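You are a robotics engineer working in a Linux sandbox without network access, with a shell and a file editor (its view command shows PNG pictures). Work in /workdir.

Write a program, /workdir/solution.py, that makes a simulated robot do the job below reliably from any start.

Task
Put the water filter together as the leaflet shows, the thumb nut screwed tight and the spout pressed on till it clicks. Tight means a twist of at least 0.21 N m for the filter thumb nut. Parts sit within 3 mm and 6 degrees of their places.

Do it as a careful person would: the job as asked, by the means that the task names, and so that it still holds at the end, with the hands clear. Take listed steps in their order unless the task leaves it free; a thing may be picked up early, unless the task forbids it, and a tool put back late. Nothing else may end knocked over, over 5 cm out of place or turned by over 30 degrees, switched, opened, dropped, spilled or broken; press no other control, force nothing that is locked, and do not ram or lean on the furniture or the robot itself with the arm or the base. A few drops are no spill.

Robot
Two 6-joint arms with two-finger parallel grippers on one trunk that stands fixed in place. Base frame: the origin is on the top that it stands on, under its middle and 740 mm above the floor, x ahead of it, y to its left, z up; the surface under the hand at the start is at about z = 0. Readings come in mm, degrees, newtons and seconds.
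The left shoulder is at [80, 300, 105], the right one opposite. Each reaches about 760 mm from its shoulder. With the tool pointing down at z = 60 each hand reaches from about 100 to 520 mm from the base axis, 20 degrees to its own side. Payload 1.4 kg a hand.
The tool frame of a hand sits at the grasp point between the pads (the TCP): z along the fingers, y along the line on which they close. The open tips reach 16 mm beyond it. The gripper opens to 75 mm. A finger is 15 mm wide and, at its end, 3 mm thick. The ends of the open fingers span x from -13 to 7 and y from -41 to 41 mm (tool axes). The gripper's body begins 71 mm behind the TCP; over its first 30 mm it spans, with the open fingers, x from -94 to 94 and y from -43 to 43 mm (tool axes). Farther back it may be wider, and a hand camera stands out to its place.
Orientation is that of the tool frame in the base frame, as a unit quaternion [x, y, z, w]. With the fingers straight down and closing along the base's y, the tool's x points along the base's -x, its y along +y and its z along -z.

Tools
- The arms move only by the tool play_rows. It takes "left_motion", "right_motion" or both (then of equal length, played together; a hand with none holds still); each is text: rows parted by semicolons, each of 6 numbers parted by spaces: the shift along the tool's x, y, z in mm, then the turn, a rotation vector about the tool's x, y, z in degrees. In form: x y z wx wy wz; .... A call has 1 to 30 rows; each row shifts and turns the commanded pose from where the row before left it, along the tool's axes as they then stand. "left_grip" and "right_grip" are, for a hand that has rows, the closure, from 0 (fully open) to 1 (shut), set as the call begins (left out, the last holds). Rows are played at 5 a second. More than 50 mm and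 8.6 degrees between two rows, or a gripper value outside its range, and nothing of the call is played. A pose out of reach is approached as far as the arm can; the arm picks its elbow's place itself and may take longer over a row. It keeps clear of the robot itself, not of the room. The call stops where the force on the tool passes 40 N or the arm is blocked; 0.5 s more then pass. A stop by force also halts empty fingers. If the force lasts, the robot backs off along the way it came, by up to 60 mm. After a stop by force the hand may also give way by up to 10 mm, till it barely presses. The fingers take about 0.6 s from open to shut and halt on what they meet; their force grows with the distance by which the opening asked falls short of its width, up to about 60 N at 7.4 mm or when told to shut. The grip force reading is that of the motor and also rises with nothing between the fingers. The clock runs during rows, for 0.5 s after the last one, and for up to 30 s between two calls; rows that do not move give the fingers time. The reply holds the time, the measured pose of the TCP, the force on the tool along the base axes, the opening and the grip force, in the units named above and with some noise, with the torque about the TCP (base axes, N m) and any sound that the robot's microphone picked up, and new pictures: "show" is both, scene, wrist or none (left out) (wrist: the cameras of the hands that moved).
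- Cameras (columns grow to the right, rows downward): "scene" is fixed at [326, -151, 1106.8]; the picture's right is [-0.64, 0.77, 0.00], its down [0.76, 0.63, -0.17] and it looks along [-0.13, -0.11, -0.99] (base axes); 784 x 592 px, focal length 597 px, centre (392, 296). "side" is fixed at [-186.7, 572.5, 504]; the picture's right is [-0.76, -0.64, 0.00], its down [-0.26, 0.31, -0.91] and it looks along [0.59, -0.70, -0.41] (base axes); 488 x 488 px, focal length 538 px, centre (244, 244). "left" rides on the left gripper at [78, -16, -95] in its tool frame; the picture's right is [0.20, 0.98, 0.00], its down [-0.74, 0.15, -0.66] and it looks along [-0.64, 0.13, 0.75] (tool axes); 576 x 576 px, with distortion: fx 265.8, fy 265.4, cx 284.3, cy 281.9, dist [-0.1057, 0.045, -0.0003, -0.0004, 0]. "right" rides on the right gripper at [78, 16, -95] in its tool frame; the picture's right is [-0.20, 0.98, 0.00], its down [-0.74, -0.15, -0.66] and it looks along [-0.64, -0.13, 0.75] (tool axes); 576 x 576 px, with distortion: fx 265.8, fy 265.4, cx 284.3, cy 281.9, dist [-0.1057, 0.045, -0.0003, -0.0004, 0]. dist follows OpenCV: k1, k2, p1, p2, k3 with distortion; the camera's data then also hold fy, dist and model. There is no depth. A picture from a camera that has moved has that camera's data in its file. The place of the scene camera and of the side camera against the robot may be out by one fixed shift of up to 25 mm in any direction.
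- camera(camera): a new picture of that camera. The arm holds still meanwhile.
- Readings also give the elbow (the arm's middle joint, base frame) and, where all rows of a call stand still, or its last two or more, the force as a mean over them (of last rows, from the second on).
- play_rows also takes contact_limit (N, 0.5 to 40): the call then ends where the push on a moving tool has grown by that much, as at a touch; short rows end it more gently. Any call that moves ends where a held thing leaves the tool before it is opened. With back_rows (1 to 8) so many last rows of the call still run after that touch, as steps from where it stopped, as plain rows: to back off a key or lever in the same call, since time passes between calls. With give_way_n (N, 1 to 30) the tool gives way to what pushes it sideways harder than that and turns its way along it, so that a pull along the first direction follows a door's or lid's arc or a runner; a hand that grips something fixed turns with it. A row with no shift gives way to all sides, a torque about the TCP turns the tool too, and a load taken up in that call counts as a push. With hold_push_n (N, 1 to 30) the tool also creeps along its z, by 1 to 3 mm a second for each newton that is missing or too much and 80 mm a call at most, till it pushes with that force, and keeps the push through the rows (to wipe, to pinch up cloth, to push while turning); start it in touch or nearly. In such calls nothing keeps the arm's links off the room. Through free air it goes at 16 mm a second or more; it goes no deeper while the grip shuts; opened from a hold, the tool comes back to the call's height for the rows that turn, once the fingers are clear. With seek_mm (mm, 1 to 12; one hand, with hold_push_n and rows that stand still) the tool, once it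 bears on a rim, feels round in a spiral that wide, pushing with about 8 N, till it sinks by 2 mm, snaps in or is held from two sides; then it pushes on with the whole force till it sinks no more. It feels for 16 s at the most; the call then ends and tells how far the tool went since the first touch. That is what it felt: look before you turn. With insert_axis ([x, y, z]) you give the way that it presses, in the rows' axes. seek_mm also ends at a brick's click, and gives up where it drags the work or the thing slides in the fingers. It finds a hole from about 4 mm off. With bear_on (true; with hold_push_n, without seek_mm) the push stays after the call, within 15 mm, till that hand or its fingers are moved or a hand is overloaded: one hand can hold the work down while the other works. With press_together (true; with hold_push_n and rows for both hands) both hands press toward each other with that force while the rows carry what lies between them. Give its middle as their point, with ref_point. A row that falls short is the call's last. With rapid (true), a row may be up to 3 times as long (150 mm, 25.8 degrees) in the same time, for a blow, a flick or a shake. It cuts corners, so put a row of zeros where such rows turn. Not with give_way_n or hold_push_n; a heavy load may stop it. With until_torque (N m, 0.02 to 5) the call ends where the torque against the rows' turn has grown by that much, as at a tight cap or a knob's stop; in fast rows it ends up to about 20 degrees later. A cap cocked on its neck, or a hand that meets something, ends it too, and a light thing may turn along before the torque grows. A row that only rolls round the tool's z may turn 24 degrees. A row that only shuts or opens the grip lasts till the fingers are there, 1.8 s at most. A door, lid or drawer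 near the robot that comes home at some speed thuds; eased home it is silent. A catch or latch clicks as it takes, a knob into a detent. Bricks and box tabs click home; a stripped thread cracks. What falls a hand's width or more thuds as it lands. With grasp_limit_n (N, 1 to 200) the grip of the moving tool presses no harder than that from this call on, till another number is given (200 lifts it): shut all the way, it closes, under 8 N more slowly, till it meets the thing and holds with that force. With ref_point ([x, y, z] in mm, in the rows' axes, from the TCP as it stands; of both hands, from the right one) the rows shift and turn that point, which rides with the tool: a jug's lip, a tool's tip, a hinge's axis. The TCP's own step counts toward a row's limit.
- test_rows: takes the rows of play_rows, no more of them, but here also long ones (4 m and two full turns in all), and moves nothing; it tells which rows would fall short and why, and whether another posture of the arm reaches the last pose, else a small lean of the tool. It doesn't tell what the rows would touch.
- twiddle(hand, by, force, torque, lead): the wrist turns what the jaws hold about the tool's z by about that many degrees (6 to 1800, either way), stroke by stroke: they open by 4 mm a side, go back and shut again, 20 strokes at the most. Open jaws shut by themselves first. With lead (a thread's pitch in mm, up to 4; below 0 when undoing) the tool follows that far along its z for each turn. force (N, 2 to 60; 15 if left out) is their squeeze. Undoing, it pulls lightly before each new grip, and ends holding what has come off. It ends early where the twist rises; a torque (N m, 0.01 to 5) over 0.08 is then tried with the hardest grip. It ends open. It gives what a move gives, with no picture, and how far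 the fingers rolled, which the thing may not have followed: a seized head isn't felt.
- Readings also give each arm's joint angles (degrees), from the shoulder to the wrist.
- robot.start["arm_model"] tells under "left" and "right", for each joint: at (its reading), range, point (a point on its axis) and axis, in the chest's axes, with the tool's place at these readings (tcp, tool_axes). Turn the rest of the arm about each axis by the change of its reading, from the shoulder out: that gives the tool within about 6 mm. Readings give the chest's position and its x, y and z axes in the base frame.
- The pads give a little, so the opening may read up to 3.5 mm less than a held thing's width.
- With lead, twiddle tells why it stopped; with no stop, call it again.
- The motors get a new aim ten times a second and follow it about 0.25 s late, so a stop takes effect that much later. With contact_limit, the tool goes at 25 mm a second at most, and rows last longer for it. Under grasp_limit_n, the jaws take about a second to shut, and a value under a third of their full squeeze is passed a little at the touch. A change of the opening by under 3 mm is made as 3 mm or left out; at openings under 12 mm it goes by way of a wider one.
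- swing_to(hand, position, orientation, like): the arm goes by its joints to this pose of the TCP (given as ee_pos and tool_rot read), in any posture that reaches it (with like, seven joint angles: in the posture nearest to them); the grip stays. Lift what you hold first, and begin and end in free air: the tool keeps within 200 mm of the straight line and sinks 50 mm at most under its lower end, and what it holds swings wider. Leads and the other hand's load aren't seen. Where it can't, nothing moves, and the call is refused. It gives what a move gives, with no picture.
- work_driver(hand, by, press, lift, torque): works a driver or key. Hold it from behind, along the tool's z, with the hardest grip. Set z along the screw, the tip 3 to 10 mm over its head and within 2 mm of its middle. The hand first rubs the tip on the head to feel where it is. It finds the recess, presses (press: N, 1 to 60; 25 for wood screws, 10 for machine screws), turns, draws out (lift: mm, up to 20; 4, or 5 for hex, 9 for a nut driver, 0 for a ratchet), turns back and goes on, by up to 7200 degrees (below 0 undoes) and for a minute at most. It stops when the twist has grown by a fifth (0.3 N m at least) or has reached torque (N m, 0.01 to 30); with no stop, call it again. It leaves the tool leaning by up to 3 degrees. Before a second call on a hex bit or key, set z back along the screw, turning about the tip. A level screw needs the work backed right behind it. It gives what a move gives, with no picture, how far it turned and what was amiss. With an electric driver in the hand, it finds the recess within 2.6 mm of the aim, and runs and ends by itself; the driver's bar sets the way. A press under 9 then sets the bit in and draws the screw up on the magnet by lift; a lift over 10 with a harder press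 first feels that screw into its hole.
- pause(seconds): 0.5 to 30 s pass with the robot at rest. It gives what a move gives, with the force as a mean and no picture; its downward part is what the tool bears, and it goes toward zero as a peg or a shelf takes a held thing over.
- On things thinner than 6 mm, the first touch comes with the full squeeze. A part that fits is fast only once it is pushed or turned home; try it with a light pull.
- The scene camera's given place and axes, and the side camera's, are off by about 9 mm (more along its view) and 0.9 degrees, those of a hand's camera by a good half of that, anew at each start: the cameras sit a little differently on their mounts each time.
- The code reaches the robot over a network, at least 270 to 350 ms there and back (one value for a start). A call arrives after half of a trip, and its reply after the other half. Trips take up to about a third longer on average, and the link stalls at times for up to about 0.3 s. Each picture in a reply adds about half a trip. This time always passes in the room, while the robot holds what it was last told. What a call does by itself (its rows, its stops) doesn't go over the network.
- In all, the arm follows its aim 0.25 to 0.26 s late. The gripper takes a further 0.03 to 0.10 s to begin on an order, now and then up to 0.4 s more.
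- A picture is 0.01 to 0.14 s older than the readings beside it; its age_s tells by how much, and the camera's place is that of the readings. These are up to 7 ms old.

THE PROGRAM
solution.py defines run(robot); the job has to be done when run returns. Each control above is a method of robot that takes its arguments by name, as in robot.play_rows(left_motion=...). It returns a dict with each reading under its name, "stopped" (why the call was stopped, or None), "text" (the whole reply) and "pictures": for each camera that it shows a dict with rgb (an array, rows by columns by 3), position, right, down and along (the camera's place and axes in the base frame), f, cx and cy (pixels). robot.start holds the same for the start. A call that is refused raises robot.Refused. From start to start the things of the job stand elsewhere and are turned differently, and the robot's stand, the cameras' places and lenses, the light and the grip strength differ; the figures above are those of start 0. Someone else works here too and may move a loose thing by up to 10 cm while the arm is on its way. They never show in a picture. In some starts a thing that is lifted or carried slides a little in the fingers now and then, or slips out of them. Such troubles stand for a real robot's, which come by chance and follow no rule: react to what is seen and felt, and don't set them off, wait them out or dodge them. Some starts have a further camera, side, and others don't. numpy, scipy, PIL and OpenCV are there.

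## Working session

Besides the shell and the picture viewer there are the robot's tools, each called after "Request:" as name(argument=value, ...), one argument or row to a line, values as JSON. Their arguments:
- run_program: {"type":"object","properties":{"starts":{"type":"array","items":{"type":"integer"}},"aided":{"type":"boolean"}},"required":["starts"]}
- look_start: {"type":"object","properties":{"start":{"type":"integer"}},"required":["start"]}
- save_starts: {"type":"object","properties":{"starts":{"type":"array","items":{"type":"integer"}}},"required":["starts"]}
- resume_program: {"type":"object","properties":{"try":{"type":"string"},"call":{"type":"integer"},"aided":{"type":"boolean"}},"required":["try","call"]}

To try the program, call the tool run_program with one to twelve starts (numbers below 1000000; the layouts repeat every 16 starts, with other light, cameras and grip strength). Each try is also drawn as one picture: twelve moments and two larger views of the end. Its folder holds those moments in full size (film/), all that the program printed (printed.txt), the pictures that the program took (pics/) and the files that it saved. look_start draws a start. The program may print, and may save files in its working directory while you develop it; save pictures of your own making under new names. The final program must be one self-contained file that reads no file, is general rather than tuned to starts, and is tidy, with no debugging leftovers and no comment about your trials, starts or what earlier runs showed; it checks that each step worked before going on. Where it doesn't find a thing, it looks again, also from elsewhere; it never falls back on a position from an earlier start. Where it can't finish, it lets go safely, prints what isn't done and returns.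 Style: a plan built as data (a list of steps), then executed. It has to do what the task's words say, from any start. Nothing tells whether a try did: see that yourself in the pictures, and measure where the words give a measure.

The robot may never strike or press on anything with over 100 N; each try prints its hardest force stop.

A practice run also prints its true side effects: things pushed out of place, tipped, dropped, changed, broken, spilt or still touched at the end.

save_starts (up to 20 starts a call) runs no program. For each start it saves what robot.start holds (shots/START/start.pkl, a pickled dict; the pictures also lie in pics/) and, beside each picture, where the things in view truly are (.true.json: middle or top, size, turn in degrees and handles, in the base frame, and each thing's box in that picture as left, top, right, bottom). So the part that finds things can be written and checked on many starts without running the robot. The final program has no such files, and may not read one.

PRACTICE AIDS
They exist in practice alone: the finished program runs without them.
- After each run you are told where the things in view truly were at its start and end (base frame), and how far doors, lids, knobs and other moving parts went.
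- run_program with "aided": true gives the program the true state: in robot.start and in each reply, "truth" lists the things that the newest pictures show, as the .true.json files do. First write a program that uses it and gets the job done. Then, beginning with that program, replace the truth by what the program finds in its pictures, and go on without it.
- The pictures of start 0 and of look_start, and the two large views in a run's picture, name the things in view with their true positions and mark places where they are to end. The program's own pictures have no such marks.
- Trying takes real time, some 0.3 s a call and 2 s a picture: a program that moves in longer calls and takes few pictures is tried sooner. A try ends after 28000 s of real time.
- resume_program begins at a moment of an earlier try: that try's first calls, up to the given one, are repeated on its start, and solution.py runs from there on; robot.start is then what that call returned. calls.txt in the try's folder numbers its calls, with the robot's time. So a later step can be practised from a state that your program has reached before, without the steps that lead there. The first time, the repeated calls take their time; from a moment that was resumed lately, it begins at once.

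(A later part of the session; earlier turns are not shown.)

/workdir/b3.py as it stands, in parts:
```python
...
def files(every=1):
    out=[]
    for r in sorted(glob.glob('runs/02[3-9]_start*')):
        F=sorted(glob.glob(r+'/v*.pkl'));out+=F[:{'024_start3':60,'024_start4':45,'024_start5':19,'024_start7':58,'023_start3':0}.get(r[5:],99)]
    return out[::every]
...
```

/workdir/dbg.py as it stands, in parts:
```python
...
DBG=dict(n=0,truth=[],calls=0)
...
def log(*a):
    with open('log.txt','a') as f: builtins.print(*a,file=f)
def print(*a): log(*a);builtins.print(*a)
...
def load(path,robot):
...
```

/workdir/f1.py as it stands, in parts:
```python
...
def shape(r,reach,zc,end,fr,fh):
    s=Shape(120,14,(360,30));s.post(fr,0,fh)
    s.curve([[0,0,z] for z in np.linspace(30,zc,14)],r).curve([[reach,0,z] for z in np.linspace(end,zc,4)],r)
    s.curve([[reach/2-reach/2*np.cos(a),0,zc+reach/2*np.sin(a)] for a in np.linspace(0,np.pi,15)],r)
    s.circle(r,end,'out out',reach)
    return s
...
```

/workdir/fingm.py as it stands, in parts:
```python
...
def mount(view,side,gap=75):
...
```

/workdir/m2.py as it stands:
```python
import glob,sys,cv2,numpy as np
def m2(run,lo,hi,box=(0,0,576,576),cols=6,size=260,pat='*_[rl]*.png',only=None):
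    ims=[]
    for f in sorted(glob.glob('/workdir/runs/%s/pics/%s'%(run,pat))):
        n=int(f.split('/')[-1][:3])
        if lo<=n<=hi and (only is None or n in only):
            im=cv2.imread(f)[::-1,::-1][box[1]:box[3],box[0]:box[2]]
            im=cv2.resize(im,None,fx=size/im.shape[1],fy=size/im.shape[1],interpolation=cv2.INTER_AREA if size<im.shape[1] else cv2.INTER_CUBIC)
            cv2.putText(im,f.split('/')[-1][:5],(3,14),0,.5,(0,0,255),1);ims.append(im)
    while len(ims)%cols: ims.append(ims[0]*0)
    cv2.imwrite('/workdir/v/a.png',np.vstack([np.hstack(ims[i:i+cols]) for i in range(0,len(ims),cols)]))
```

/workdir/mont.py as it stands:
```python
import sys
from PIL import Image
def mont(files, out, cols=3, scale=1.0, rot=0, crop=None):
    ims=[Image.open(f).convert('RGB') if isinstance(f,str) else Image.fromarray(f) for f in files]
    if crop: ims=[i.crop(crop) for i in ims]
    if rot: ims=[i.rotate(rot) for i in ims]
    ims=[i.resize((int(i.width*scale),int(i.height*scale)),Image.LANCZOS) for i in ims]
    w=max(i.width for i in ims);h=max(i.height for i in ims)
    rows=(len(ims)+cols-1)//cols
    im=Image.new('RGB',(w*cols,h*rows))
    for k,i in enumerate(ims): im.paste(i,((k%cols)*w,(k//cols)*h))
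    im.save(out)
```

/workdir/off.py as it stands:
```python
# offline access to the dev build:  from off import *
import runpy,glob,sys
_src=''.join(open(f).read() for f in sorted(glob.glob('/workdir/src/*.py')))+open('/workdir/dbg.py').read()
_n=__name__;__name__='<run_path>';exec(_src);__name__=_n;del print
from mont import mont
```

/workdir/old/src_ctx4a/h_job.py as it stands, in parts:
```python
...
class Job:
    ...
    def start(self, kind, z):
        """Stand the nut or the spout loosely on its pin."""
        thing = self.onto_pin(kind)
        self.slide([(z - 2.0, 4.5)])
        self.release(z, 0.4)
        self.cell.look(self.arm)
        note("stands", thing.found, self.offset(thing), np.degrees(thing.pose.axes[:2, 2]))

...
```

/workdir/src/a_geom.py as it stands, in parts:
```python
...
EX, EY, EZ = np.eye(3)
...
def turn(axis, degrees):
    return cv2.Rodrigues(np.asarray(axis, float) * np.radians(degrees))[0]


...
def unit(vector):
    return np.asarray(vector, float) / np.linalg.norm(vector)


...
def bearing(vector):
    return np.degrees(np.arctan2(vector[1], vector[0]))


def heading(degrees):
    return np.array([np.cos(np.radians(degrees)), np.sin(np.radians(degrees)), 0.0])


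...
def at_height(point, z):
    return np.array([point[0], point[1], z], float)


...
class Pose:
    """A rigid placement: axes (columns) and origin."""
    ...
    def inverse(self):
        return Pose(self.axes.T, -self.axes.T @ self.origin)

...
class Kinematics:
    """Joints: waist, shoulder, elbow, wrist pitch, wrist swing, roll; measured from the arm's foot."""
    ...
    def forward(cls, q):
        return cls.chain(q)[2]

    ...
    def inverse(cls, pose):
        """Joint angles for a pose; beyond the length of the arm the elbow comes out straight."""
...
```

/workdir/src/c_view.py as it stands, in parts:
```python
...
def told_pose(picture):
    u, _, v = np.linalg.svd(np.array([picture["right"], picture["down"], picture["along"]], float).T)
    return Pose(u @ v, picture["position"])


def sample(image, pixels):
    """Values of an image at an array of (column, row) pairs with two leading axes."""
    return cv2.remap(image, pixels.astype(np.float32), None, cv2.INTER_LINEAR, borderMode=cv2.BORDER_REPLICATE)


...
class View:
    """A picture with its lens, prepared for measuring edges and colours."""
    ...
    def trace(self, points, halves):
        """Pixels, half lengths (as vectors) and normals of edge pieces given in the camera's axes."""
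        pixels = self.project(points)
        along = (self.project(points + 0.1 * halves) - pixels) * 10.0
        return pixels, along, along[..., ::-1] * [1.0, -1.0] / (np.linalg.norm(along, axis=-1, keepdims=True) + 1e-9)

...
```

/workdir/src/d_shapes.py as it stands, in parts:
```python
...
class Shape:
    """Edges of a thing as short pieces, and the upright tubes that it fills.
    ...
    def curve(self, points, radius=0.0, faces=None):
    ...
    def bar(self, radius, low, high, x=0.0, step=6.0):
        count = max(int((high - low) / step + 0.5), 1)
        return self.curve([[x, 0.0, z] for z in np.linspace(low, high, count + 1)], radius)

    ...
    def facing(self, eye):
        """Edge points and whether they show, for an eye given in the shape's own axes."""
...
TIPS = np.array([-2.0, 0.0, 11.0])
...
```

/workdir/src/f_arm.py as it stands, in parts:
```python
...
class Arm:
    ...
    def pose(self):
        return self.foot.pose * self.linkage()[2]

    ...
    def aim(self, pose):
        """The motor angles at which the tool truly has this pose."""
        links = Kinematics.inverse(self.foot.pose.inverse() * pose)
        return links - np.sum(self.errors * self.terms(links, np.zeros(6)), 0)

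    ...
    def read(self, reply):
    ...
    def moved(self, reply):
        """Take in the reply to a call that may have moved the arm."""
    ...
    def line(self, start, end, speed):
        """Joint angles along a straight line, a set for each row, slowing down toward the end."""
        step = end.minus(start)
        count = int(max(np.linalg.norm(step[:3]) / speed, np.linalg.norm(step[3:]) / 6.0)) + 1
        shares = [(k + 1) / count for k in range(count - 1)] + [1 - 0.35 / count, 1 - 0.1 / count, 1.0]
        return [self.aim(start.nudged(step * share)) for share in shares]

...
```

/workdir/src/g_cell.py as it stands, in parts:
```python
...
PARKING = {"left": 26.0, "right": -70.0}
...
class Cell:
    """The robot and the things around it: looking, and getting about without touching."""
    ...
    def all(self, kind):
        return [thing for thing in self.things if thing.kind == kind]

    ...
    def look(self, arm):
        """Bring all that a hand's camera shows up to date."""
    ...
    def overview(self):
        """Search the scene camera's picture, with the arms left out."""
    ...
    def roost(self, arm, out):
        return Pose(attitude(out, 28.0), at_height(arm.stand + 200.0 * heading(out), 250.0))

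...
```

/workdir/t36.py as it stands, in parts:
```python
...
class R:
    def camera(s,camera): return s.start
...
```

View /workdir/v/a.png

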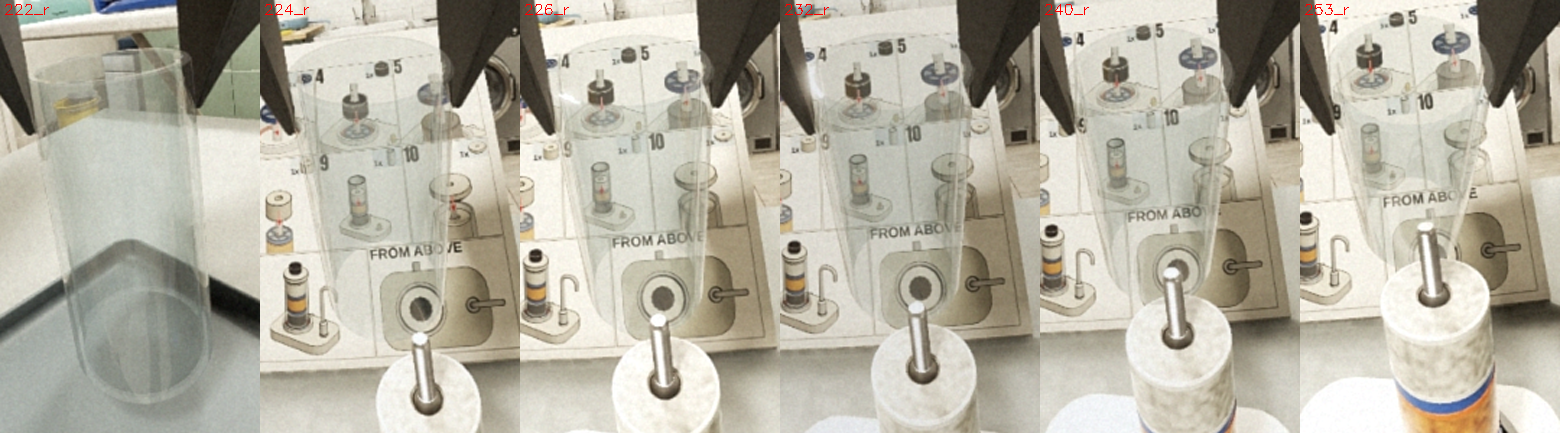

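Request:
run_program(
  starts=[59,48],
)

```text
start 59: the program ran to its end; ended at 1032 s after 388 calls; force stops 0; side effects: none; picture: runs/039_start59/film.png
truly, at the start (base frame, mm): filter base middle [382.0, -215.0, 82.0], turned 82.0 degrees; seal ring middle [217.0, 241.0, 15.0], turned -101.0 degrees; strainer disc middle [260.0, -372.0, 17.0], turned -90.0 degrees; carbon cartridge middle [380.0, -440.0, 21.0], turned -90.0 degrees; strainer disc middle [260.0, -440.0, 17.0], turned -90.0 degrees; resin cartridge middle [380.0, -508.0, 21.0], turned -90.0 degrees; strainer disc middle [260.0, -508.0, 17.0], turned -90.0 degrees; mineral cartridge middle [380.0, -372.0, 21.0], turned -90.0 degrees; filter sleeve middle [374.0, 211.0, 64.0], turned -101.0 degrees; filter lid middle [280.0, 173.0, 14.0], turned -101.0 degrees; filter thumb nut middle [196.0, 133.0, 16.0], turned -101.0 degrees; filter spout middle [330.0, 102.0, 66.0], turned 169.0 degrees; housing tray middle [280.0, 173.0, 10.0], turned -101.0 degrees; cartridge tray middle [330.0, -440.0, 9.0], turned -90.0 degrees; filter leaflet middle [597.0, -111.0, 133.0], turned -90.0 degrees; small washing tub middle [315.0, -680.0, 45.0], turned -90.0 degrees
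truly, at the end (base frame, mm): filter base middle [382.0, -215.0, 82.0], turned 82.0 degrees; seal ring middle [379.0, -235.0, 24.0], turned -174.0 degrees; strainer disc middle [380.0, -235.0, 26.0], turned -50.0 degrees; carbon cartridge middle [379.0, -236.0, 44.0], turned -53.0 degrees; strainer disc middle [379.0, -235.0, 62.0], turned -43.0 degrees; resin cartridge middle [379.0, -235.0, 81.0], turned -43.0 degrees; strainer disc middle [379.0, -235.0, 99.0], turned -33.0 degrees; mineral cartridge middle [379.0, -235.0, 118.0], turned -65.0 degrees; filter sleeve middle [380.0, -234.0, 84.0], turned -140.0 degrees; filter lid middle [379.0, -235.0, 144.0], turned -160.0 degrees; filter thumb nut middle [379.0, -235.0, 162.0], turned 148.0 degrees; filter spout middle [392.0, -147.0, 86.0], turned 82.0 degrees; cartridge tray middle [331.0, -439.0, 9.0], turned -90.0 degrees; housing tray middle [279.0, 175.0, 10.0], turned -101.0 degrees; small washing tub middle [315.0, -680.0, 45.0], turned -90.0 degrees; small yellow t-shirt middle [326.0, -688.0, 36.0], its own corners (two of the hem, then the upper outer ends) [[301.0, -736.0, 5.0], [309.0, -668.0, 5.0], [294.0, -604.0, 5.0], [367.0, -733.0, 5.0]], the middle of its top edge [344.0, -628.0, 40.0], 19% lying open
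The thumb nut is tight: 0.31 N m.
DONE t 1032

start 48: the program ran to its end; ended at 1129 s after 416 calls; force stops 0; side effects: none; picture: runs/039_start48/film.png
truly, at the start (base frame, mm): filter base middle [348.0, -243.0, 82.0], turned -57.0 degrees; seal ring middle [220.0, 124.0, 15.0], turned -89.0 degrees; strainer disc middle [260.0, -472.0, 17.0], turned -90.0 degrees; carbon cartridge middle [380.0, -540.0, 21.0], turned -90.0 degrees; strainer disc middle [260.0, -540.0, 17.0], turned -90.0 degrees; resin cartridge middle [380.0, -608.0, 21.0], turned -90.0 degrees; strainer disc middle [260.0, -608.0, 17.0], turned -90.0 degrees; mineral cartridge middle [380.0, -472.0, 21.0], turned -90.0 degrees; filter sleeve middle [380.0, 127.0, 64.0], turned -89.0 degrees; filter lid middle [296.0, 70.0, 14.0], turned -89.0 degrees; filter thumb nut middle [222.0, 14.0, 16.0], turned -89.0 degrees; filter spout middle [360.0, 12.0, 66.0], turned -179.0 degrees; cartridge tray middle [330.0, -540.0, 9.0], turned -90.0 degrees; small washing tub middle [315.0, -780.0, 45.0], turned -90.0 degrees; small yellow t-shirt middle [326.0, -788.0, 36.0], its own corners (two of the hem, then the upper outer ends) [[301.0, -836.0, 5.0], [309.0, -768.0, 5.0], [294.0, -704.0, 5.0], [367.0, -833.0, 5.0]], the middle of its top edge [344.0, -728.0, 40.0], 19% lying open; housing tray middle [296.0, 70.0, 10.0], turned -89.0 degrees
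truly, at the end (base frame, mm): filter base middle [348.0, -243.0, 82.0], turned -57.0 degrees; seal ring middle [336.0, -226.0, 24.0], turned -141.0 degrees; strainer disc middle [336.0, -226.0, 26.0], turned -36.0 degrees; carbon cartridge middle [337.0, -226.0, 44.0], turned -37.0 degrees; strainer disc middle [337.0, -226.0, 62.0], turned -29.0 degrees; resin cartridge middle [336.0, -226.0, 81.0], turned -27.0 degrees; strainer disc middle [336.0, -226.0, 99.0], turned -18.0 degrees; mineral cartridge middle [336.0, -226.0, 118.0], turned -44.0 degrees; filter sleeve middle [337.0, -226.0, 84.0], turned -127.0 degrees; filter lid middle [337.0, -226.0, 144.0], turned -129.0 degrees; filter thumb nut middle [337.0, -226.0, 162.0], turned -180.0 degrees; filter spout middle [385.0, -302.0, 86.0], turned -59.0 degrees; cartridge tray middle [330.0, -540.0, 9.0], turned -90.0 degrees; housing tray middle [296.0, 70.0, 10.0], turned -89.0 degrees; small washing tub middle [315.0, -780.0, 45.0], turned -90.0 degrees; small yellow t-shirt middle [326.0, -788.0, 36.0], its own corners (two of the hem, then the upper outer ends) [[301.0, -836.0, 5.0], [309.0, -768.0, 5.0], [294.0, -704.0, 5.0], [367.0, -833.0, 5.0]], the middle of its top edge [344.0, -728.0, 40.0], 19% lying open
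The thumb nut is tight: 0.31 N m.
set the spout on its nipple: the spout does not show where it was
DONE t 1129
```

```bash
cd /workdir; for r in runs/039_start59 runs/033_start27 runs/031_start43; do awk '/== step 8/{f=1} /== step 9/{f=0} f' $r/log.txt | cut -c1-170; done; echo; for r in runs/03[1379]_start*; do echo $r $(awk '/== step 8/{f=1} /== step 9/{f=0} f' $r/log.txt | grep -o -i " sl[0-9]\+\| seat .* \[\| scan [0-9.]\{4\}" | tr -d '\n'); done
```

```text
== step 8 fit the sleeve call 168 t 443 cpu 33
   choose sleeve [-16.2 -16.2 -16.2 -16.2 -16.7 -16.7   6.7   6.2]
   look 56 c170 r jump [ 0.4 -0.2 -0.3 -0.   0.  -0. ] sl7
   look 57 c172 r jump [ 0.5 -0.3  0.   0.   0.  -0.1] tr8 sl6
   at [-0.1 -0.7  1.9 -1.9  1.7 -0.6]
   gap 55.0
   look 58 c178 r jump [ 0.1 -0.5 -0.9 -0.2  0.  -0. ] tr9 sl6
   slid? False 0.58 -> 0.45 [-1.6  0.   2.9 -0.  -5.  -0.1]
   in hand [-3.3  0.2  4.5 -0.5 -3.  -0.3] [-1.8 -3.2]
   look 59 c180 r jump [-0.1 -0.1 -0.2 -0.   0.1 -0. ] mi7 sl5
   slid? True 0.55 -> 0.58 [ 0.3  0.1  0.2  0.2  3.6 -0.3]
   to 172.0 c181 [ -0.6  -0.8 171.2] sd [0.9 0.6 0.5] tilt [ 2.4 -0.1] F [-1.4  0.5 -0.7]
   look 60 c182 r jump [ 0.1  0.3 -0.1  0.1  0.  -0. ] ba9 mi8 re8 sl6
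   slid? True 0.57 -> 0.58 [ 1.1 -0.  -2.4 -0.3  6.3  0.3]
   to 155.0 c183 [ -3.4  -0.3 155.1] sd [1.  0.5 0.6] tilt [ 0.5 -0.2] F [ 3.2 -0.4  2.9]
   look 61 c184 r jump [ 0.1 -0.  -0.1  0.   0.  -0. ] ba7 mi8 re9 di9 sl7
   to 124.0 c185 [ -2.2  -0.5 125.9] sd [0.9 0.4 0.5] tilt [ 1.6 -0.2] F [2.9 0.  2.1]
   to 27.0 c186 [-1.1 -0.2 28.4] sd [1.  0.5 0.6] tilt [ 0.2 -0.4] F [3.3 0.  2.3]
   look 62 c189 r jump [ 0.3  0.1  0.5  0.  -0.1  0. ] ba7 mi8 re8 di9 sl6
   seat True 0.63 [ 0.5  0.1 26.1]
saved p8 at call 189
== step 8 fit the sleeve call 166 t 434 cpu 34
   choose sleeve [-16.4 -16.4 -16.4 -16.4 -16.3 -16.3   6.7   6.2]
   look 56 c168 r jump [-0.2  0.1 -0.   0.  -0.   0. ] sl8
   look 57 c170 r jump [-0.4  0.2 -0.4 -0.   0.   0. ] tr8 sl5
   at [ 0.1  0.7  1.8 -0.2  0.1 -0.8]
   gap 54.9
   look 58 c176 r jump [-0.2 -0.2 -0.6 -0.1  0.1  0. ] tr8 sl6
   slid? True 0.60 -> 0.48 [-4.2 -0.2 17.1 -0.2 -2.8  0.2]
   in hand [-4.1 -0.4 -0.4 -0.5 -1.4 -0.7] [-1.5 -1.9]
   look 59 c178 r jump [-0.2 -0.1 -0.2 -0.   0.  -0. ] sl7 mi8
   to 172.0 c179 [ -3.4   0.4 167.7] sd [0.8 0.6 0.6] tilt [1.1 0.8] F [ 1.8 -0.4  2.7]
   look 60 c180 r jump [ 0.1  0.1  0.2  0.  -0.1  0. ] sl7 mi8
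   to settled c183 [ -2.1   0.2 168.6] sd [0.8 0.5 0.5] tilt [1.1 0.9] F [-1.7 -0.8 -3.6]
   to 155.0 c184 [ -2.1  -0.  156.9] sd [0.8 0.5 0.5] tilt [1.8 0.9] F [2.2 0.2 2.4]
   look 61 c185 r jump [ 0.  -0.1 -0.1 -0.   0.  -0.1] ba9 re8 sl8 mi8
   to 124.0 c186 [ -1.3  -0.4 123.2] sd [0.8 0.4 0.6] tilt [0.1 0.9] F [ 3.  -0.4  0.9]
   to 27.0 c187 [-1.2  0.1 26.9] sd [0.9 0.5 0.6] tilt [1.2 0.6] F [0.3 0.1 1.3]
   look 62 c190 r jump [-0.  -0.2 -0.   0.  -0.  -0.1] ba7 re8 DI6 sl5 mi8
   seat True 0.54 [ 0.   0.4 26. ]
saved p8 at call 190
== step 8 fit the sleeve call 195 t 557 cpu 52
   choose sleeve [-16.3 -16.3 -16.3 -16.3 -16.3 -16.3   7.    6.5]
   look 63 c197 r jump [ 0.4 -0.2 -0.3 -0.   0.  -0. ] sl9
   look 64 c199 r jump [-0.1  0.1 -0.   0.   0.1 -0.1] tr9 sl6
   at [-0.7 -1.3  0.4 -2.7  1.7 -0.3]
   gap 55.8
   look 65 c205 r jump [ 0.4 -0.6 -0.6 -0.1  0.  -0.1] tr9 sl6
   slid? True 0.60 -> 0.65 [-1.6 -0.1 -0.1 -0.2  1.1  0.2]
   in hand [-5.5  0.4  4.4 -0.4 -3.4 -0.1] [-1.8 -3.1]
   look 66 c207 r jump [-0.1 -0.5 -0.2 -0.1  0.  -0.1] sl6 mi8
   slid? False 0.64 -> 0.42 [-3.1 -0.   4.2 -0.  -5.  -0. ]
   to 172.0 c208 [ -2.4  -0.1 170.5] sd [1.  0.6 0.6] tilt [ 1.3 -1. ] F [ 1.3 -0.8  3.1]
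   look 67 c209 r jump [ 0.2 -0.1  0.2  0.  -0.1 -0. ] ba9 sl7 re10 di8 mi9
   slid? True 0.65 -> 0.77 [-1.   0.1  1.1  0.   2.7 -0.1]
   to settled c212 [ -1.3  -0.7 168.6] sd [1.  0.5 0.5] tilt [ 1.4 -1. ] F [-0.5 -0.2 -1.2]
   to 155.0 c213 [ -1.9   0.1 154.5] sd [1.1 0.6 0.6] tilt [ 0.1 -1.3] F [ 3.  -0.5  3.1]
   look 68 c214 r jump [-0.   0.1 -0.1  0.   0.  -0. ] ba8 sl7 re8 di8 mi8
   to 124.0 c215 [ -1.2   0.  123.8] sd [0.9 0.4 0.5] tilt [ 2.  -1.2] F [-0.8  0.4  1.9]
   to 27.0 c216 [-2.8 -0.4 27.4] sd [1.  0.5 0.6] tilt [ 0.6 -1.3] F [3.  0.6 0.8]
   look 69 c219 r jump [ 0.3  0.4  0.3  0.1 -0.1  0.1] ba7 sl7 re9 di10 mi9 di8 CA6
   seat True 0.74 [ 0.3  0.  26.4]
saved p8 at call 219

runs/031_start32 sl7 sl7 SL4 SL4 SL4 SL4 sl6 seat True 0.62 [
runs/031_start33 sl6 sl6 sl6 sl6 sl6 sl6 sl6 seat True 0.62 [
runs/031_start35 sl7 sl6 sl6 sl6 sl6 sl7 sl8 seat True 0.76 [
runs/031_start36 sl9 sl7 sl8 sl7 sl7 sl7 sl7 seat True 0.67 [
runs/031_start37 sl8 sl7 sl7 sl6 sl6 sl6 sl7 seat True 0.67 [
runs/031_start38
runs/031_start39 sl8 sl7 sl6 sl8 sl8 sl8 sl7 seat True 0.71 [
runs/031_start40 sl7 sl6 SL4 sl5 sl5 sl5 sl7 seat True 0.68 [
runs/031_start41 sl7 sl6 sl6 sl6 sl7 sl7 sl7 seat True 0.65 [
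runs/031_start42 sl6 sl6 SL4 sl7 sl6 sl6 sl6 seat True 0.60 [
runs/031_start43 sl9 sl6 sl6 sl6 sl7 sl7 sl7 seat True 0.74 [
runs/033_start106 sl8 sl6 sl6 sl5 sl5 sl5 sl7 seat True 0.72 [
runs/033_start111 sl8 sl7 sl7 SL4 sl5 sl6 sl6 seat True 0.62 [
runs/033_start119 sl6 sl5 SL4 sl5 sl6 sl7 sl6 seat True 0.58 [
runs/033_start20 sl8 sl6 SL4 sl4 sl5 sl6 sl6 seat True 0.58 [
runs/033_start27 sl8 sl5 sl6 sl7 sl7 sl8 sl5 seat True 0.54 [
runs/033_start38 sl7 sl6 sl7 SL3 SL3 SL4 sl6 seat True 0.58 [
runs/033_start42 sl7 sl5 SL3 sl7 sl5 SL4 sl5 seat True 0.45 [
runs/033_start44 sl6 sl6 sl6 sl6 sl5 sl6 sl6 seat True 0.60 [
runs/033_start45 sl8 SL5 sl9 sl7 SL4 sl9 sl8 sl7 sl7 sl5 sl5 sl5 sl6 seat True 0.62 [
runs/033_start46 sl7 sl7 sl5 sl5 sl4 sl5 sl7 seat True 0.68 [
runs/033_start47 sl8 sl6 SL4 sl5 sl6 sl6 sl5 seat True 0.55 [
runs/033_start50 sl5 sl5 sl5 SL4 sl6 SL5 sl6 seat True 0.58 [
runs/037_start101 sl8 sl5 sl8 sl5 sl6 sl6 SL5 sl9 sl6 sl6 sl6 sl5 sl6 sl6 sl5 seat True 0.54 [
runs/037_start103 sl7 sl5 sl7 sl4 sl5 SL4 SL5 SL4 sl7 seat True 0.68 [
runs/037_start104 sl7 sl7 sl6 sl7 sl6 SL4 SL5 sl5 sl6 seat True 0.61 [
runs/037_start108 sl7 sl6 sl7 sl6 sl7 sl6 SL4 sl4 sl7 seat True 0.69 [
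runs/039_start48 sl6 sl7 sl6 SL5 SL4 sl5 sl6 seat True 0.65 [
runs/039_start59 sl7 sl6 sl6 sl5 sl6 sl7 sl6 seat True 0.63 [
```

```bash
cd /workdir && cat > t45.py <<'EOF'
exec(open('/workdir/off.py').read())
import re
class Cam: parent=1
def getview(run,n):
    p,ax,o,op,th,_=pickle.load(open('/workdir/runs/%s/v%03d.pkl'%(run,n),'rb'))
    c=Cam();c.pose=Pose(ax,o);v=View(p,c);v.open=op.astype(np.float32)
    v.th={t[0]:Pose(t[1],t[2]) for t in th}
    return v
RUNS=[r.split('/')[-1] for r in sorted(glob.glob('/workdir/runs/03[1379]_start*')) if '031_start38' not in r]
def phases(run):
    L=open('/workdir/runs/%s/log.txt'%run).read()
    s=L.split('== step 8')[1].split('== step 9')[0]
    ns=lambda t:[int(x) for x in re.findall(r'look (\d+)',t)]
    a,b=s.rsplit('   gap',1)
    return dict(before=ns(s)[0]-1,approach=ns(a)[-2:],held=ns(b)[:-1],seat=ns(b)[-1])
if __name__=='__main__':
    rows=[]
    for run,k in (('031_start32',1),('033_start38',1),('039_start59',1),('033_start42',0),('033_start38',3),('033_start42','seat'),('033_start42','before')):
        ph=phases(run);v=getview(run,ph['held'][k] if isinstance(k,int) else ph[k])
        im=v.rgb[::-1,::-1][246:566,208:408];s=cv2.GaussianBlur(im.astype(np.float32),(0,0),1.0)
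        c=(s[...,2]+s[...,1]-2*s[...,0])/2;c=np.clip(128+(c-np.median(c))*8,0,255).astype(np.uint8)
        rows.append(np.vstack([im[...,::-1],np.dstack([c]*3)]))
    cv2.imwrite('/workdir/v/a.png',cv2.resize(np.hstack(rows),None,fx=1.1,fy=1.1))
EOF
OMP_NUM_THREADS=1 python3 t45.py
```

```text
(no output)
```

View /workdir/v/a.png

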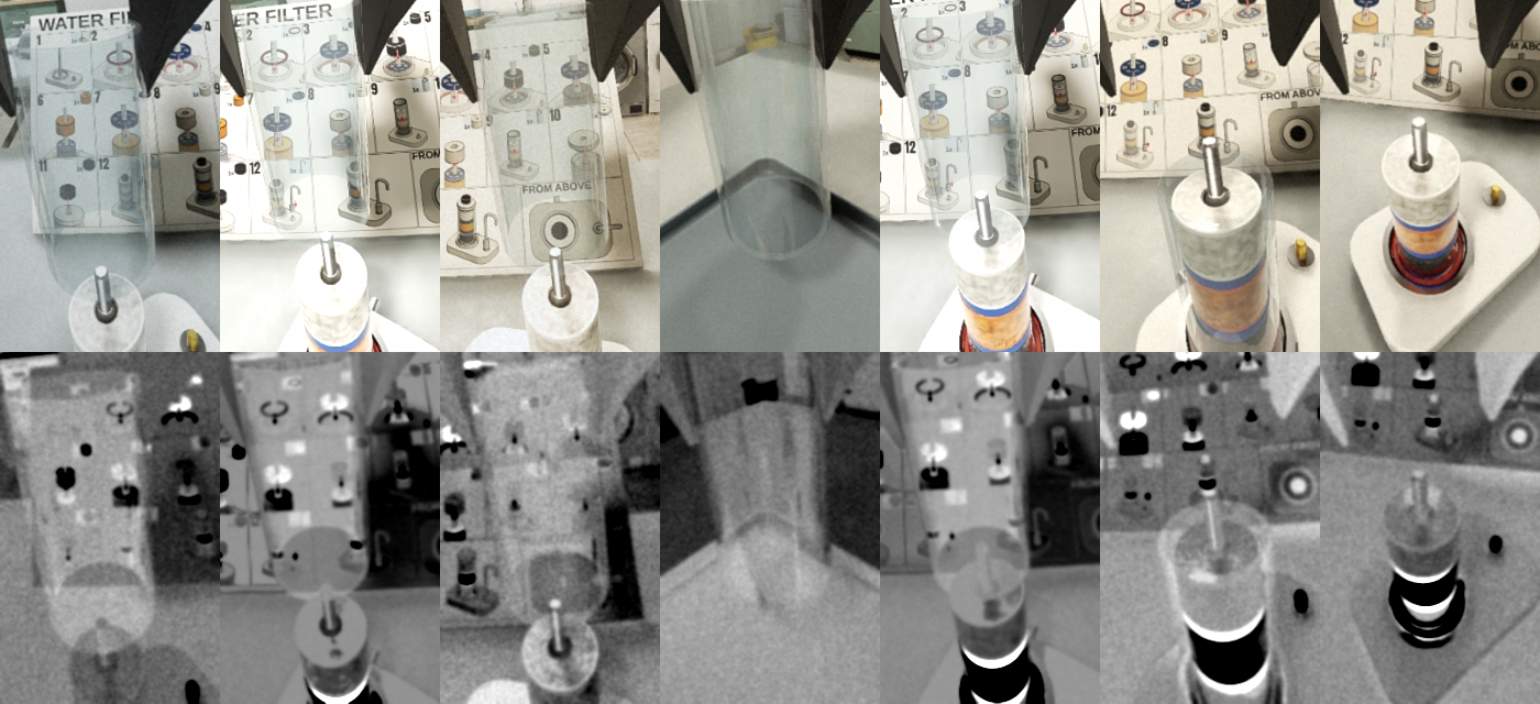

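```bash
cd /workdir && cat > t46.py <<'EOF'
exec(open('/workdir/t45.py').read().split("if __name__")[0])
def tinted(r=28.0,top=115.5,low=0.0):
    s=Shape(116.0,28.0)
    ring=np.array([heading(a)*r for a in np.linspace(0,360,37)])
    for way in (1,-1):
        s.curve(ring[::way]+low*EZ,0.0,"out out").curve(ring[::way]+top*EZ,0.0,"in in")
    s.bar(r,low,top);neg=s.pieces[:,6]<0;s.pieces[neg,3:7]*=-1
    return s
def greyof(v):
    px=v.smooth[::6,::6].reshape(-1,3);l=px.mean(1);p=(np.ptp(px,axis=1)<.25*l)&(l>np.median(l))&(px.max(1)<250)
    return np.median(px[p],axis=0) if p.any() else np.full(3,170.)
def field(v,w,wb,sig,n0):
    g=greyof(v);k=np.array(w)*(g.mean()/g)**wb
    t=cv2.GaussianBlur(v.smooth@k.astype(np.float32),(0,0),sig)
    d=np.dstack([cv2.Sobel(t,cv2.CV_32F,*d,scale=.125) for d in((1,0),(0,1))])
    return d/np.sqrt((d**2).sum(-1,keepdims=True)+n0**2)
def score(v,F,shape,axes,origins):
    back=v.eye.inverse();pts,fac=shape.facing(axes.T@(v.eye.origin-origins.mean(0)))
    px,_,n=v.trace(back(origins[:,None]+pts[fac]@axes.T),shape.pieces[fac,3:6]@axes.T@v.eye.axes)
    return (sample(F,px)*n).sum(-1),shape.pieces[fac],sample(v.open,px)
if __name__=='__main__':
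    S=tinted();V=[(r,n,getview(r,n)) for r in RUNS for n in phases(r)['held'][1:3]]
    for w,wb,sig,n0 in (((-1,.5,.5),0,1.,.7),((-1,.5,.5),1,1.,.7),((-1,1,0),1,1.,.7),((-1,0,1),1,1.,.7),((-1,.5,.5),1,1.6,.5),((-1,.5,.5),1,.5,1.)):
        out=[]
        for r,n,v in V:
            F=field(v,w,wb,sig,n0);P=v.th['sleeve'];o=P.origin+np.mgrid[-3:4,-3:4,-3:4].reshape(3,-1).T*1.
            s,pc,op=score(v,F,S,P.axes,o);parts=[pc[:,6]!=0,(pc[:,6]==0)&(pc[:,2]<5),(pc[:,6]==0)&(pc[:,2]>100)]
            m=np.array([s[:,p].mean(1) for p in parts]);k=np.argmax(np.abs(m).sum(0));out.append(m[:,k])
        out=np.array(out);print(w,wb,sig,n0,'median',np.round(100*np.median(out,0)),'10%',np.round(100*np.percentile(np.abs(out),10,0)),'min',np.round(100*np.abs(out).min(0)))
EOF
OMP_NUM_THREADS=1 python3 t46.py
```

```text
(-1, 0.5, 0.5) 0 1.0 0.7 median [45. 24. 54.] 10% [34. 14. 19.] min [16.  6.  8.]
(-1, 0.5, 0.5) 1 1.0 0.7 median [57. 18. 50.] 10% [43.  9. 20.] min [24.  2.  8.]
(-1, 1, 0) 1 1.0 0.7 median [56. 19. 46.] 10% [37.  9. 25.] min [25.  4.  5.]
(-1, 0, 1) 1 1.0 0.7 median [57. 13. 52.] 10% [43. 12. 21.] min [28.  1.  7.]
(-1, 0.5, 0.5) 1 1.6 0.5 median [61. 24. 56.] 10% [42. 11. 31.] min [26.  8. 17.]
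(-1, 0.5, 0.5) 1 0.5 1.0 median [51. 14. 46.] 10% [37.  8. 22.] min [21.  3.  9.]
```

```bash
cd /workdir && cat > t47.py <<'EOF'
exec(open('/workdir/t46.py').read().split("\nif __name__")[0])
S=tinted()
def scan(v,F,tool,local,angles,slides):
    res=[]
    for a in angles:
        sw=Pose(turn(EY,a),TIPS)*Pose(None,-TIPS)*local
        axes,o=tool.axes@sw.axes,tool(sw.origin+slides)
        s,pc,op=score(v,F,S,axes,o);parts=[pc[:,6]!=0,(pc[:,6]==0)&(pc[:,2]<5),(pc[:,6]==0)&(pc[:,2]>100)]
        m=np.array([s[:,p].mean(1) for p in parts])
        res+=[(m[:,k].mean(),a,slides[k],m[:,k],Pose(axes,o[k])) for k in np.argsort(-m.mean(0))[:25]]
    return sorted(res,key=lambda r:-r[0])
if __name__=='__main__':
  for r in RUNS[::2]+['033_start38','039_start48']:
    job=load(r+'/p8',None);arm=job.arm;nominal=job.taken.inverse()*job.source;line=[]
    for n in phases(r)['held'][:4]:
        v=getview(r,n);tool=v.eye*arm.camera.local.inverse();F=field(v,(-1,.5,.5),.7,1.6,.5)
        local=tool.inverse()*v.th['sleeve']
        res=scan(v,F,tool,local,np.arange(-30,31,2.),np.mgrid[-12:13:1.5,:1,-12:13:1.5].reshape(3,-1).T)
        b=res[0];rival=next(x for x in res if np.linalg.norm(x[4].origin-b[4].origin)>12)
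        d=nominal.axes.T@((tool.inverse()*b[4]).origin-nominal.origin);out=unit(at_height(nominal.axes.T@EZ,0))
        e=nominal.axes.T@(local.origin-nominal.origin)
        line.append('%2d/%2d (%2d %2d %2d) o%3d z%3d [%2d %2d]'%(100*b[0],100*rival[0],*(100*b[3]),round(d@out),round(d[2]),round(e@out),round(e[2])))
    print(r[1:3],r[9:].ljust(3),*line,sep=' | ')
EOF
OMP_NUM_THREADS=1 python3 t47.py
```

```text
31 | 32  | 45/37 (62  6 66) o 13 z -4 [ 0  0] | 55/43 (66 41 58) o -5 z  3 [ 0  0] | 57/45 (66 41 63) o  0 z -2 [ 0  0] | 56/42 (68 35 64) o  0 z -2 [ 0  0]
31 | 35  | 56/42 (57 38 74) o  4 z -3 [ 0  0] | 57/43 (64 43 65) o  4 z -5 [ 0  0] | 60/48 (68 40 72) o  4 z -5 [ 0  0] | 54/43 (55 38 69) o -1 z  0 [ 0  0]
31 | 37  | 36/35 (43 17 48) o -7 z  7 [-1  0] | 58/35 (53 48 74) o  2 z -1 [-1  0] | 62/40 (52 56 78) o  2 z -2 [-1  0] | 66/44 (56 58 83) o  2 z -2 [-1  0]
31 | 40  | 44/38 (59  5 69) o 10 z -2 [ 0  0] | 53/36 (69 40 51) o  4 z -6 [ 0  0] | 52/35 (66 46 45) o  2 z -4 [ 0  0] | 46/41 (67 25 47) o -3 z  1 [ 0  0]
31 | 42  | 52/40 (56 22 77) o 10 z -2 [ 0  0] | 68/47 (69 44 92) o -1 z -1 [ 0  0] | 65/45 (71 41 85) o -1 z -2 [-1  0] | 62/44 (67 42 76) o  1 z -3 [ 0  0]
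33 | 106 | 51/38 (67 20 68) o  9 z -2 [ 1  0] | 53/52 (73 46 42) o  0 z -4 [ 1  0] | 50/45 (74 29 47) o -6 z  2 [ 0  0] | 46/42 (66 32 40) o -5 z  0 [ 0  0]
33 | 119 | 52/51 (68 24 64) o  3 z -6 [ 0  0] | 58/38 (53 50 72) o  1 z -4 [ 0  0] | 59/41 (54 49 73) o  1 z -4 [ 0  0] | 53/36 (50 49 61) o  1 z -4 [ 0  0]
33 | 27  | 49/38 (67 18 61) o  2 z -3 [ 1  1] | 49/49 (49 38 62) o -6 z  5 [ 1  1] | 50/42 (62 28 60) o  0 z  1 [ 1  1] | 48/47 (63 27 56) o  0 z  1 [ 1  1]
33 | 42  | 49/38 (58 18 72) o 12 z -1 [ 0  0] | 66/49 (73 42 84) o -2 z  0 [-1  0] | 63/47 (71 47 71) o  2 z -5 [-1  0] | 56/39 (59 44 64) o  1 z -4 [-1  0]
33 | 45  | 43/40 (64 10 54) o 10 z -1 [ 1  0] | 52/35 (54 26 75) o  2 z -4 [ 1  0] | 40/31 (27 20 72) o  2 z -4 [ 1  0] | 45/39 (49 33 54) o  3 z -4 [ 1  0]
33 | 47  | 61/49 (77 22 82) o  3 z -4 [ 0  0] | 70/45 (79 47 84) o  3 z -4 [ 0  0] | 71/49 (81 51 82) o  2 z -3 [ 0  0] | 66/54 (83 44 72) o  3 z -4 [ 0  0]
37 | 101 | 47/46 (46  1 94) o -4 z  7 [ 1  0] | 54/44 (61 36 65) o  2 z -2 [ 1  0] | 56/42 (57 44 67) o  3 z -2 [ 1  0] | 53/43 (53 35 69) o  1 z  0 [ 1  0]
37 | 104 | 39/36 (45 18 55) o 14 z -2 [ 1  0] | 47/47 (67 21 53) o -6 z  4 [ 1  0] | 41/37 (49 -6 80) o  0 z  3 [ 1  0] | 37/34 (50 46 15) o  4 z-14 [ 0  0]
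39 | 48  | 47/40 (59  9 74) o  7 z -4 [ 1  0] | 49/43 (50 29 66) o -4 z  4 [ 1  0] | 51/39 (53 33 65) o  1 z -3 [ 1  0] | 51/38 (54 45 55) o  2 z -4 [ 1  0]
33 | 38  | 48/43 (66  0 80) o  8 z -3 [ 1  0] | 50/38 (60 33 58) o  3 z  0 [ 1  0] | 46/43 (43 37 56) o -1 z  5 [ 1  0] | 45/41 (69 31 35) o  6 z -4 [ 1  0]
39 | 48  | 47/40 (59  9 74) o  7 z -4 [ 1  0] | 49/43 (50 29 66) o -4 z  4 [ 1  0] | 51/39 (53 33 65) o  1 z -3 [ 1  0] | 51/38 (54 45 55) o  2 z -4 [ 1  0]
```

```bash
cd /workdir && python3 - <<'EOF'
import glob,json
from m2 import *
L=[]
for f in sorted(glob.glob('/workdir/runs/038_start59/pics/*_[rl]*.json')):
    n=int(f.split('/')[-1][:3]);d=json.load(open(f))
    if n>289 and d['position'][1]>-120: print(f.split('/')[-1][:5],[int(v) for v in d['position']],end='; ');L.append(n)
m2('038_start59',290,999,box=(88,156,488,556),cols=7,size=220,only=L[:21])
EOF
```

```text
293_r [217, 56, 192]; 295_r [221, 66, 170]; 296_r [220, 67, 170]; 305_r [268, 52, 135]; 307_r [270, 59, 103]; 313_r [274, 54, 131]; 328_r [144, 33, 151]; 330_r [145, 36, 116]; 334_r [151, 29, 140]; 434_l [256, 61, 322]; 438_l [347, 180, 273]; 441_l [188, 208, 289]; 443_l [225, 136, 203]; 445_l [225, 138, 165]; 454_l [186, 210, 288]; 457_l [301, 76, 286]; 461_l [339, 196, 275]; 465_l [412, 142, 335]; 468_l [254, 283, 289]; 470_l [308, 76, 289]; 473_l [343, 180, 275]; 478_r [367, -19, 222]; 480_r [368, -14, 197]; 487_r [374, -17, 204]; 
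```

View /workdir/v/a.png

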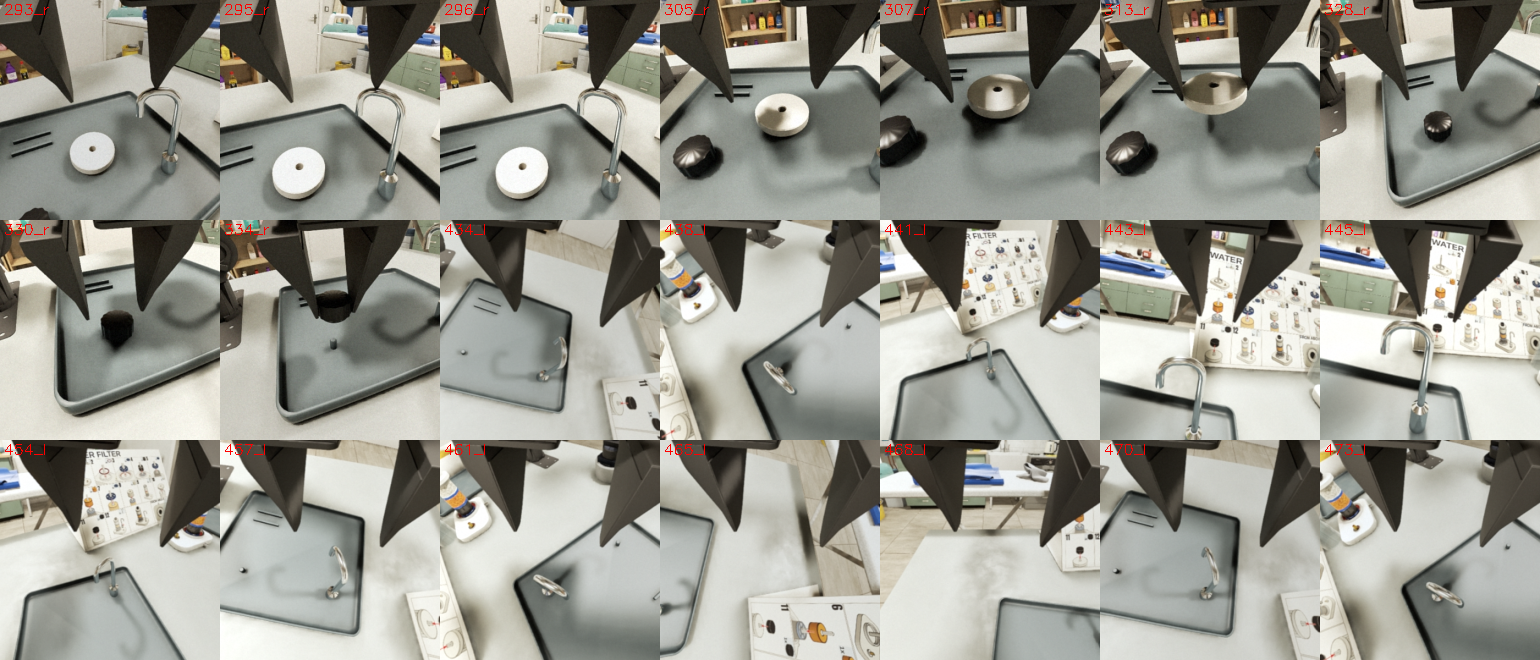

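```bash
cd /workdir && cat > rp.py <<'EOF'
# replay the pictures of a clean run through the perception: rp.Replay(run, start.pkl)
exec(open('/workdir/off.py').read())
import json
os.makedirs('/tmp/rp',exist_ok=True);os.chdir('/tmp/rp')
log=print
def pic(f):
    d=json.load(open(f[:-4]+'.json'));d['rgb']=cv2.imread(f)[...,::-1].copy();return d
class Replay:
    def __init__(s,run,start):
        s.files={int(f.split('/')[-1][:3]):f for f in sorted(glob.glob('/workdir/runs/%s/pics/*.png'%run))}
        s.start=pickle.load(open(start,'rb'));s.cell=Cell(s);s.mount={a.name:a.camera.local for a in s.cell.arms}
        for a in s.cell.arms:
            a.send=lambda *x,**k:None;s.place(a,Pose(None,a.stand)*Kinematics.forward(a.aim(s.cell.roost(a,PARKING[a.name]))),75,{})
    def place(s,a,P,gap,pics):
        n=a.name;a.moved({n+'_tool_rot':Rotation.from_matrix(P.axes).as_quat(),n+'_ee_pos':P.origin,n+'_finger_gap':gap,n+'_ft_force':[0,0,0],n+'_torque':[0,0,0],'pictures':pics})
    def camera(s,camera): return dict(pictures={'scene':s.p})
    def feed(s,n,gap=75):
        f=s.files[n];s.p=pic(f);name=f.split('_')[-1][:-4];DBG['n']=n
        if name=='scene': return s.cell.overview()
        a=[a for a in s.cell.arms if a.name==name][0];s.place(a,told_pose(s.p)*s.mount[name].inverse(),gap,{name:s.p})
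        return s.cell.look(a)
EOF
cat > t48.py <<'EOF'
exec(open('/workdir/rp.py').read())
R=Replay('038_start59','/workdir/runs/039_start59/start.pkl')
for n in [n for n in R.files if 0<n<48]:
    print(n,R.files[n][-9:],np.round(pic(R.files[n])['position']));R.feed(n)
    for t in R.cell.all('spout'): print('      spout',t.pose.origin,bearing(t.pose.axes[:,0]).round(),t.confirmed,t.doubted,'shown %.2f'%t.shown)
EOF
OMP_NUM_THREADS=1 python3 t48.py | cut -c1-170; grep -n "spotted sp\|spotted sl" runs/039_start59/log.txt
```

```text
7 scene.png [ 469. -292. 1022.]
   spotted base 0.85 [ 398.9 -270.6   -0. ] 82
   spotted tray 0.75 [ 349.5 -471.4   -0. ] 89
   spotted tray 0.74 [316.4 131.    0. ] 79
   spotted mineral cartridge 0.97 [ 402.3 -404.9    6. ] -0
   spotted resin cartridge 0.95 [ 401.1 -540.6    6. ] 0
   spotted disc 0.93 [ 281.5 -538.4   13. ] -0
   spotted ring 0.93 [244.4 203.9  13. ] 0
   spotted disc 0.92 [ 282.4 -401.6   13. ] -0
   spotted disc 0.91 [ 281.7 -473.7   13. ] -0
   spotted lid 0.86 [306.1 137.    6. ] -0
   spotted carbon cartridge 0.80 [ 400.5 -470.7    6. ] -0
   spotted nut 0.74 [222.7  97.7   6. ] 0
10 right.png [ 182. -363.  290.]
   look 10 c0 r jump [ 7.1 -2.3  3.7  0.8 -0.6 -0.2] ba6 tr10 mi9 re10 di9 di6 di8 ca9
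13 right.png [ 266. -478.  277.]
   look 13 c0 r jump [-0.7 -1.2  1.1 -0.5 -0.3 -0.2] ba8 tr10 mi9 re10 di10 di6 di10 ca9
17 right.png [ 323. -362.  277.]
   look 17 c0 r jump [-0.6 -0.7 -0.2  0.1 -0.   0.1] tr10 mi10 re10 di10 di5 di10 ca9
21 _left.png [124. 261. 291.]
   look 21 c0 l jump [11.3 -5.   5.4 -0.4 -2.6  0. ] tr9 ri8 li9 nu7
26 _left.png [231. 135. 290.]
   spotted sleeve 0.59 [382.8 207.1   6. ] 0
   spotted spout 0.45 [355.9  95.6   6. ] 169
   look 26 c0 l jump [-0.9 -0.5  0.3  0.2 -0.2  0. ] tr10 ri10 li10 nu9
      spout [355.9  95.6   6. ] 169.0 False False shown 0.00
31 _left.png [268. 268. 277.]
   look 31 c0 l jump [ 0.6 -0.2  1.  -0.  -0.2 -0.1] tr10 ri10 li8 nu8 sl7 sp8
      spout [355.9  96.3   6. ] 169.0 True False shown 0.97
37 right.png [ 216. -255.  287.]
   look 37 c0 r jump [ 4.3  1.3 -0.9 -0.1  0.1 -0. ] ba7 tr9 mi10 ca7 sp8
      spout [354.5  97.    6. ] 170.0 True False shown 0.72
41 right.png [281. 145. 165.]
   look 41 c0 r jump [ 0.6 -1.7  2.8  0.3 -0.2  0. ] tr9 ri9 li10 nu9
      spout [353.3  97.2   6. ] 170.0 True False shown 0.00
44 right.png [281. 146. 122.]
   look 44 c0 r jump [-1.   0.6  0.1  0.1  0.   0.1] tr7 ri8 li9 nu8
      spout [353.3  97.2   6. ] 170.0 True False shown 0.00
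18:   spotted sleeve 0.58 [381.6 207.    6. ] 0
19:   spotted spout 0.37 [350.   96.9   6. ] 168
```

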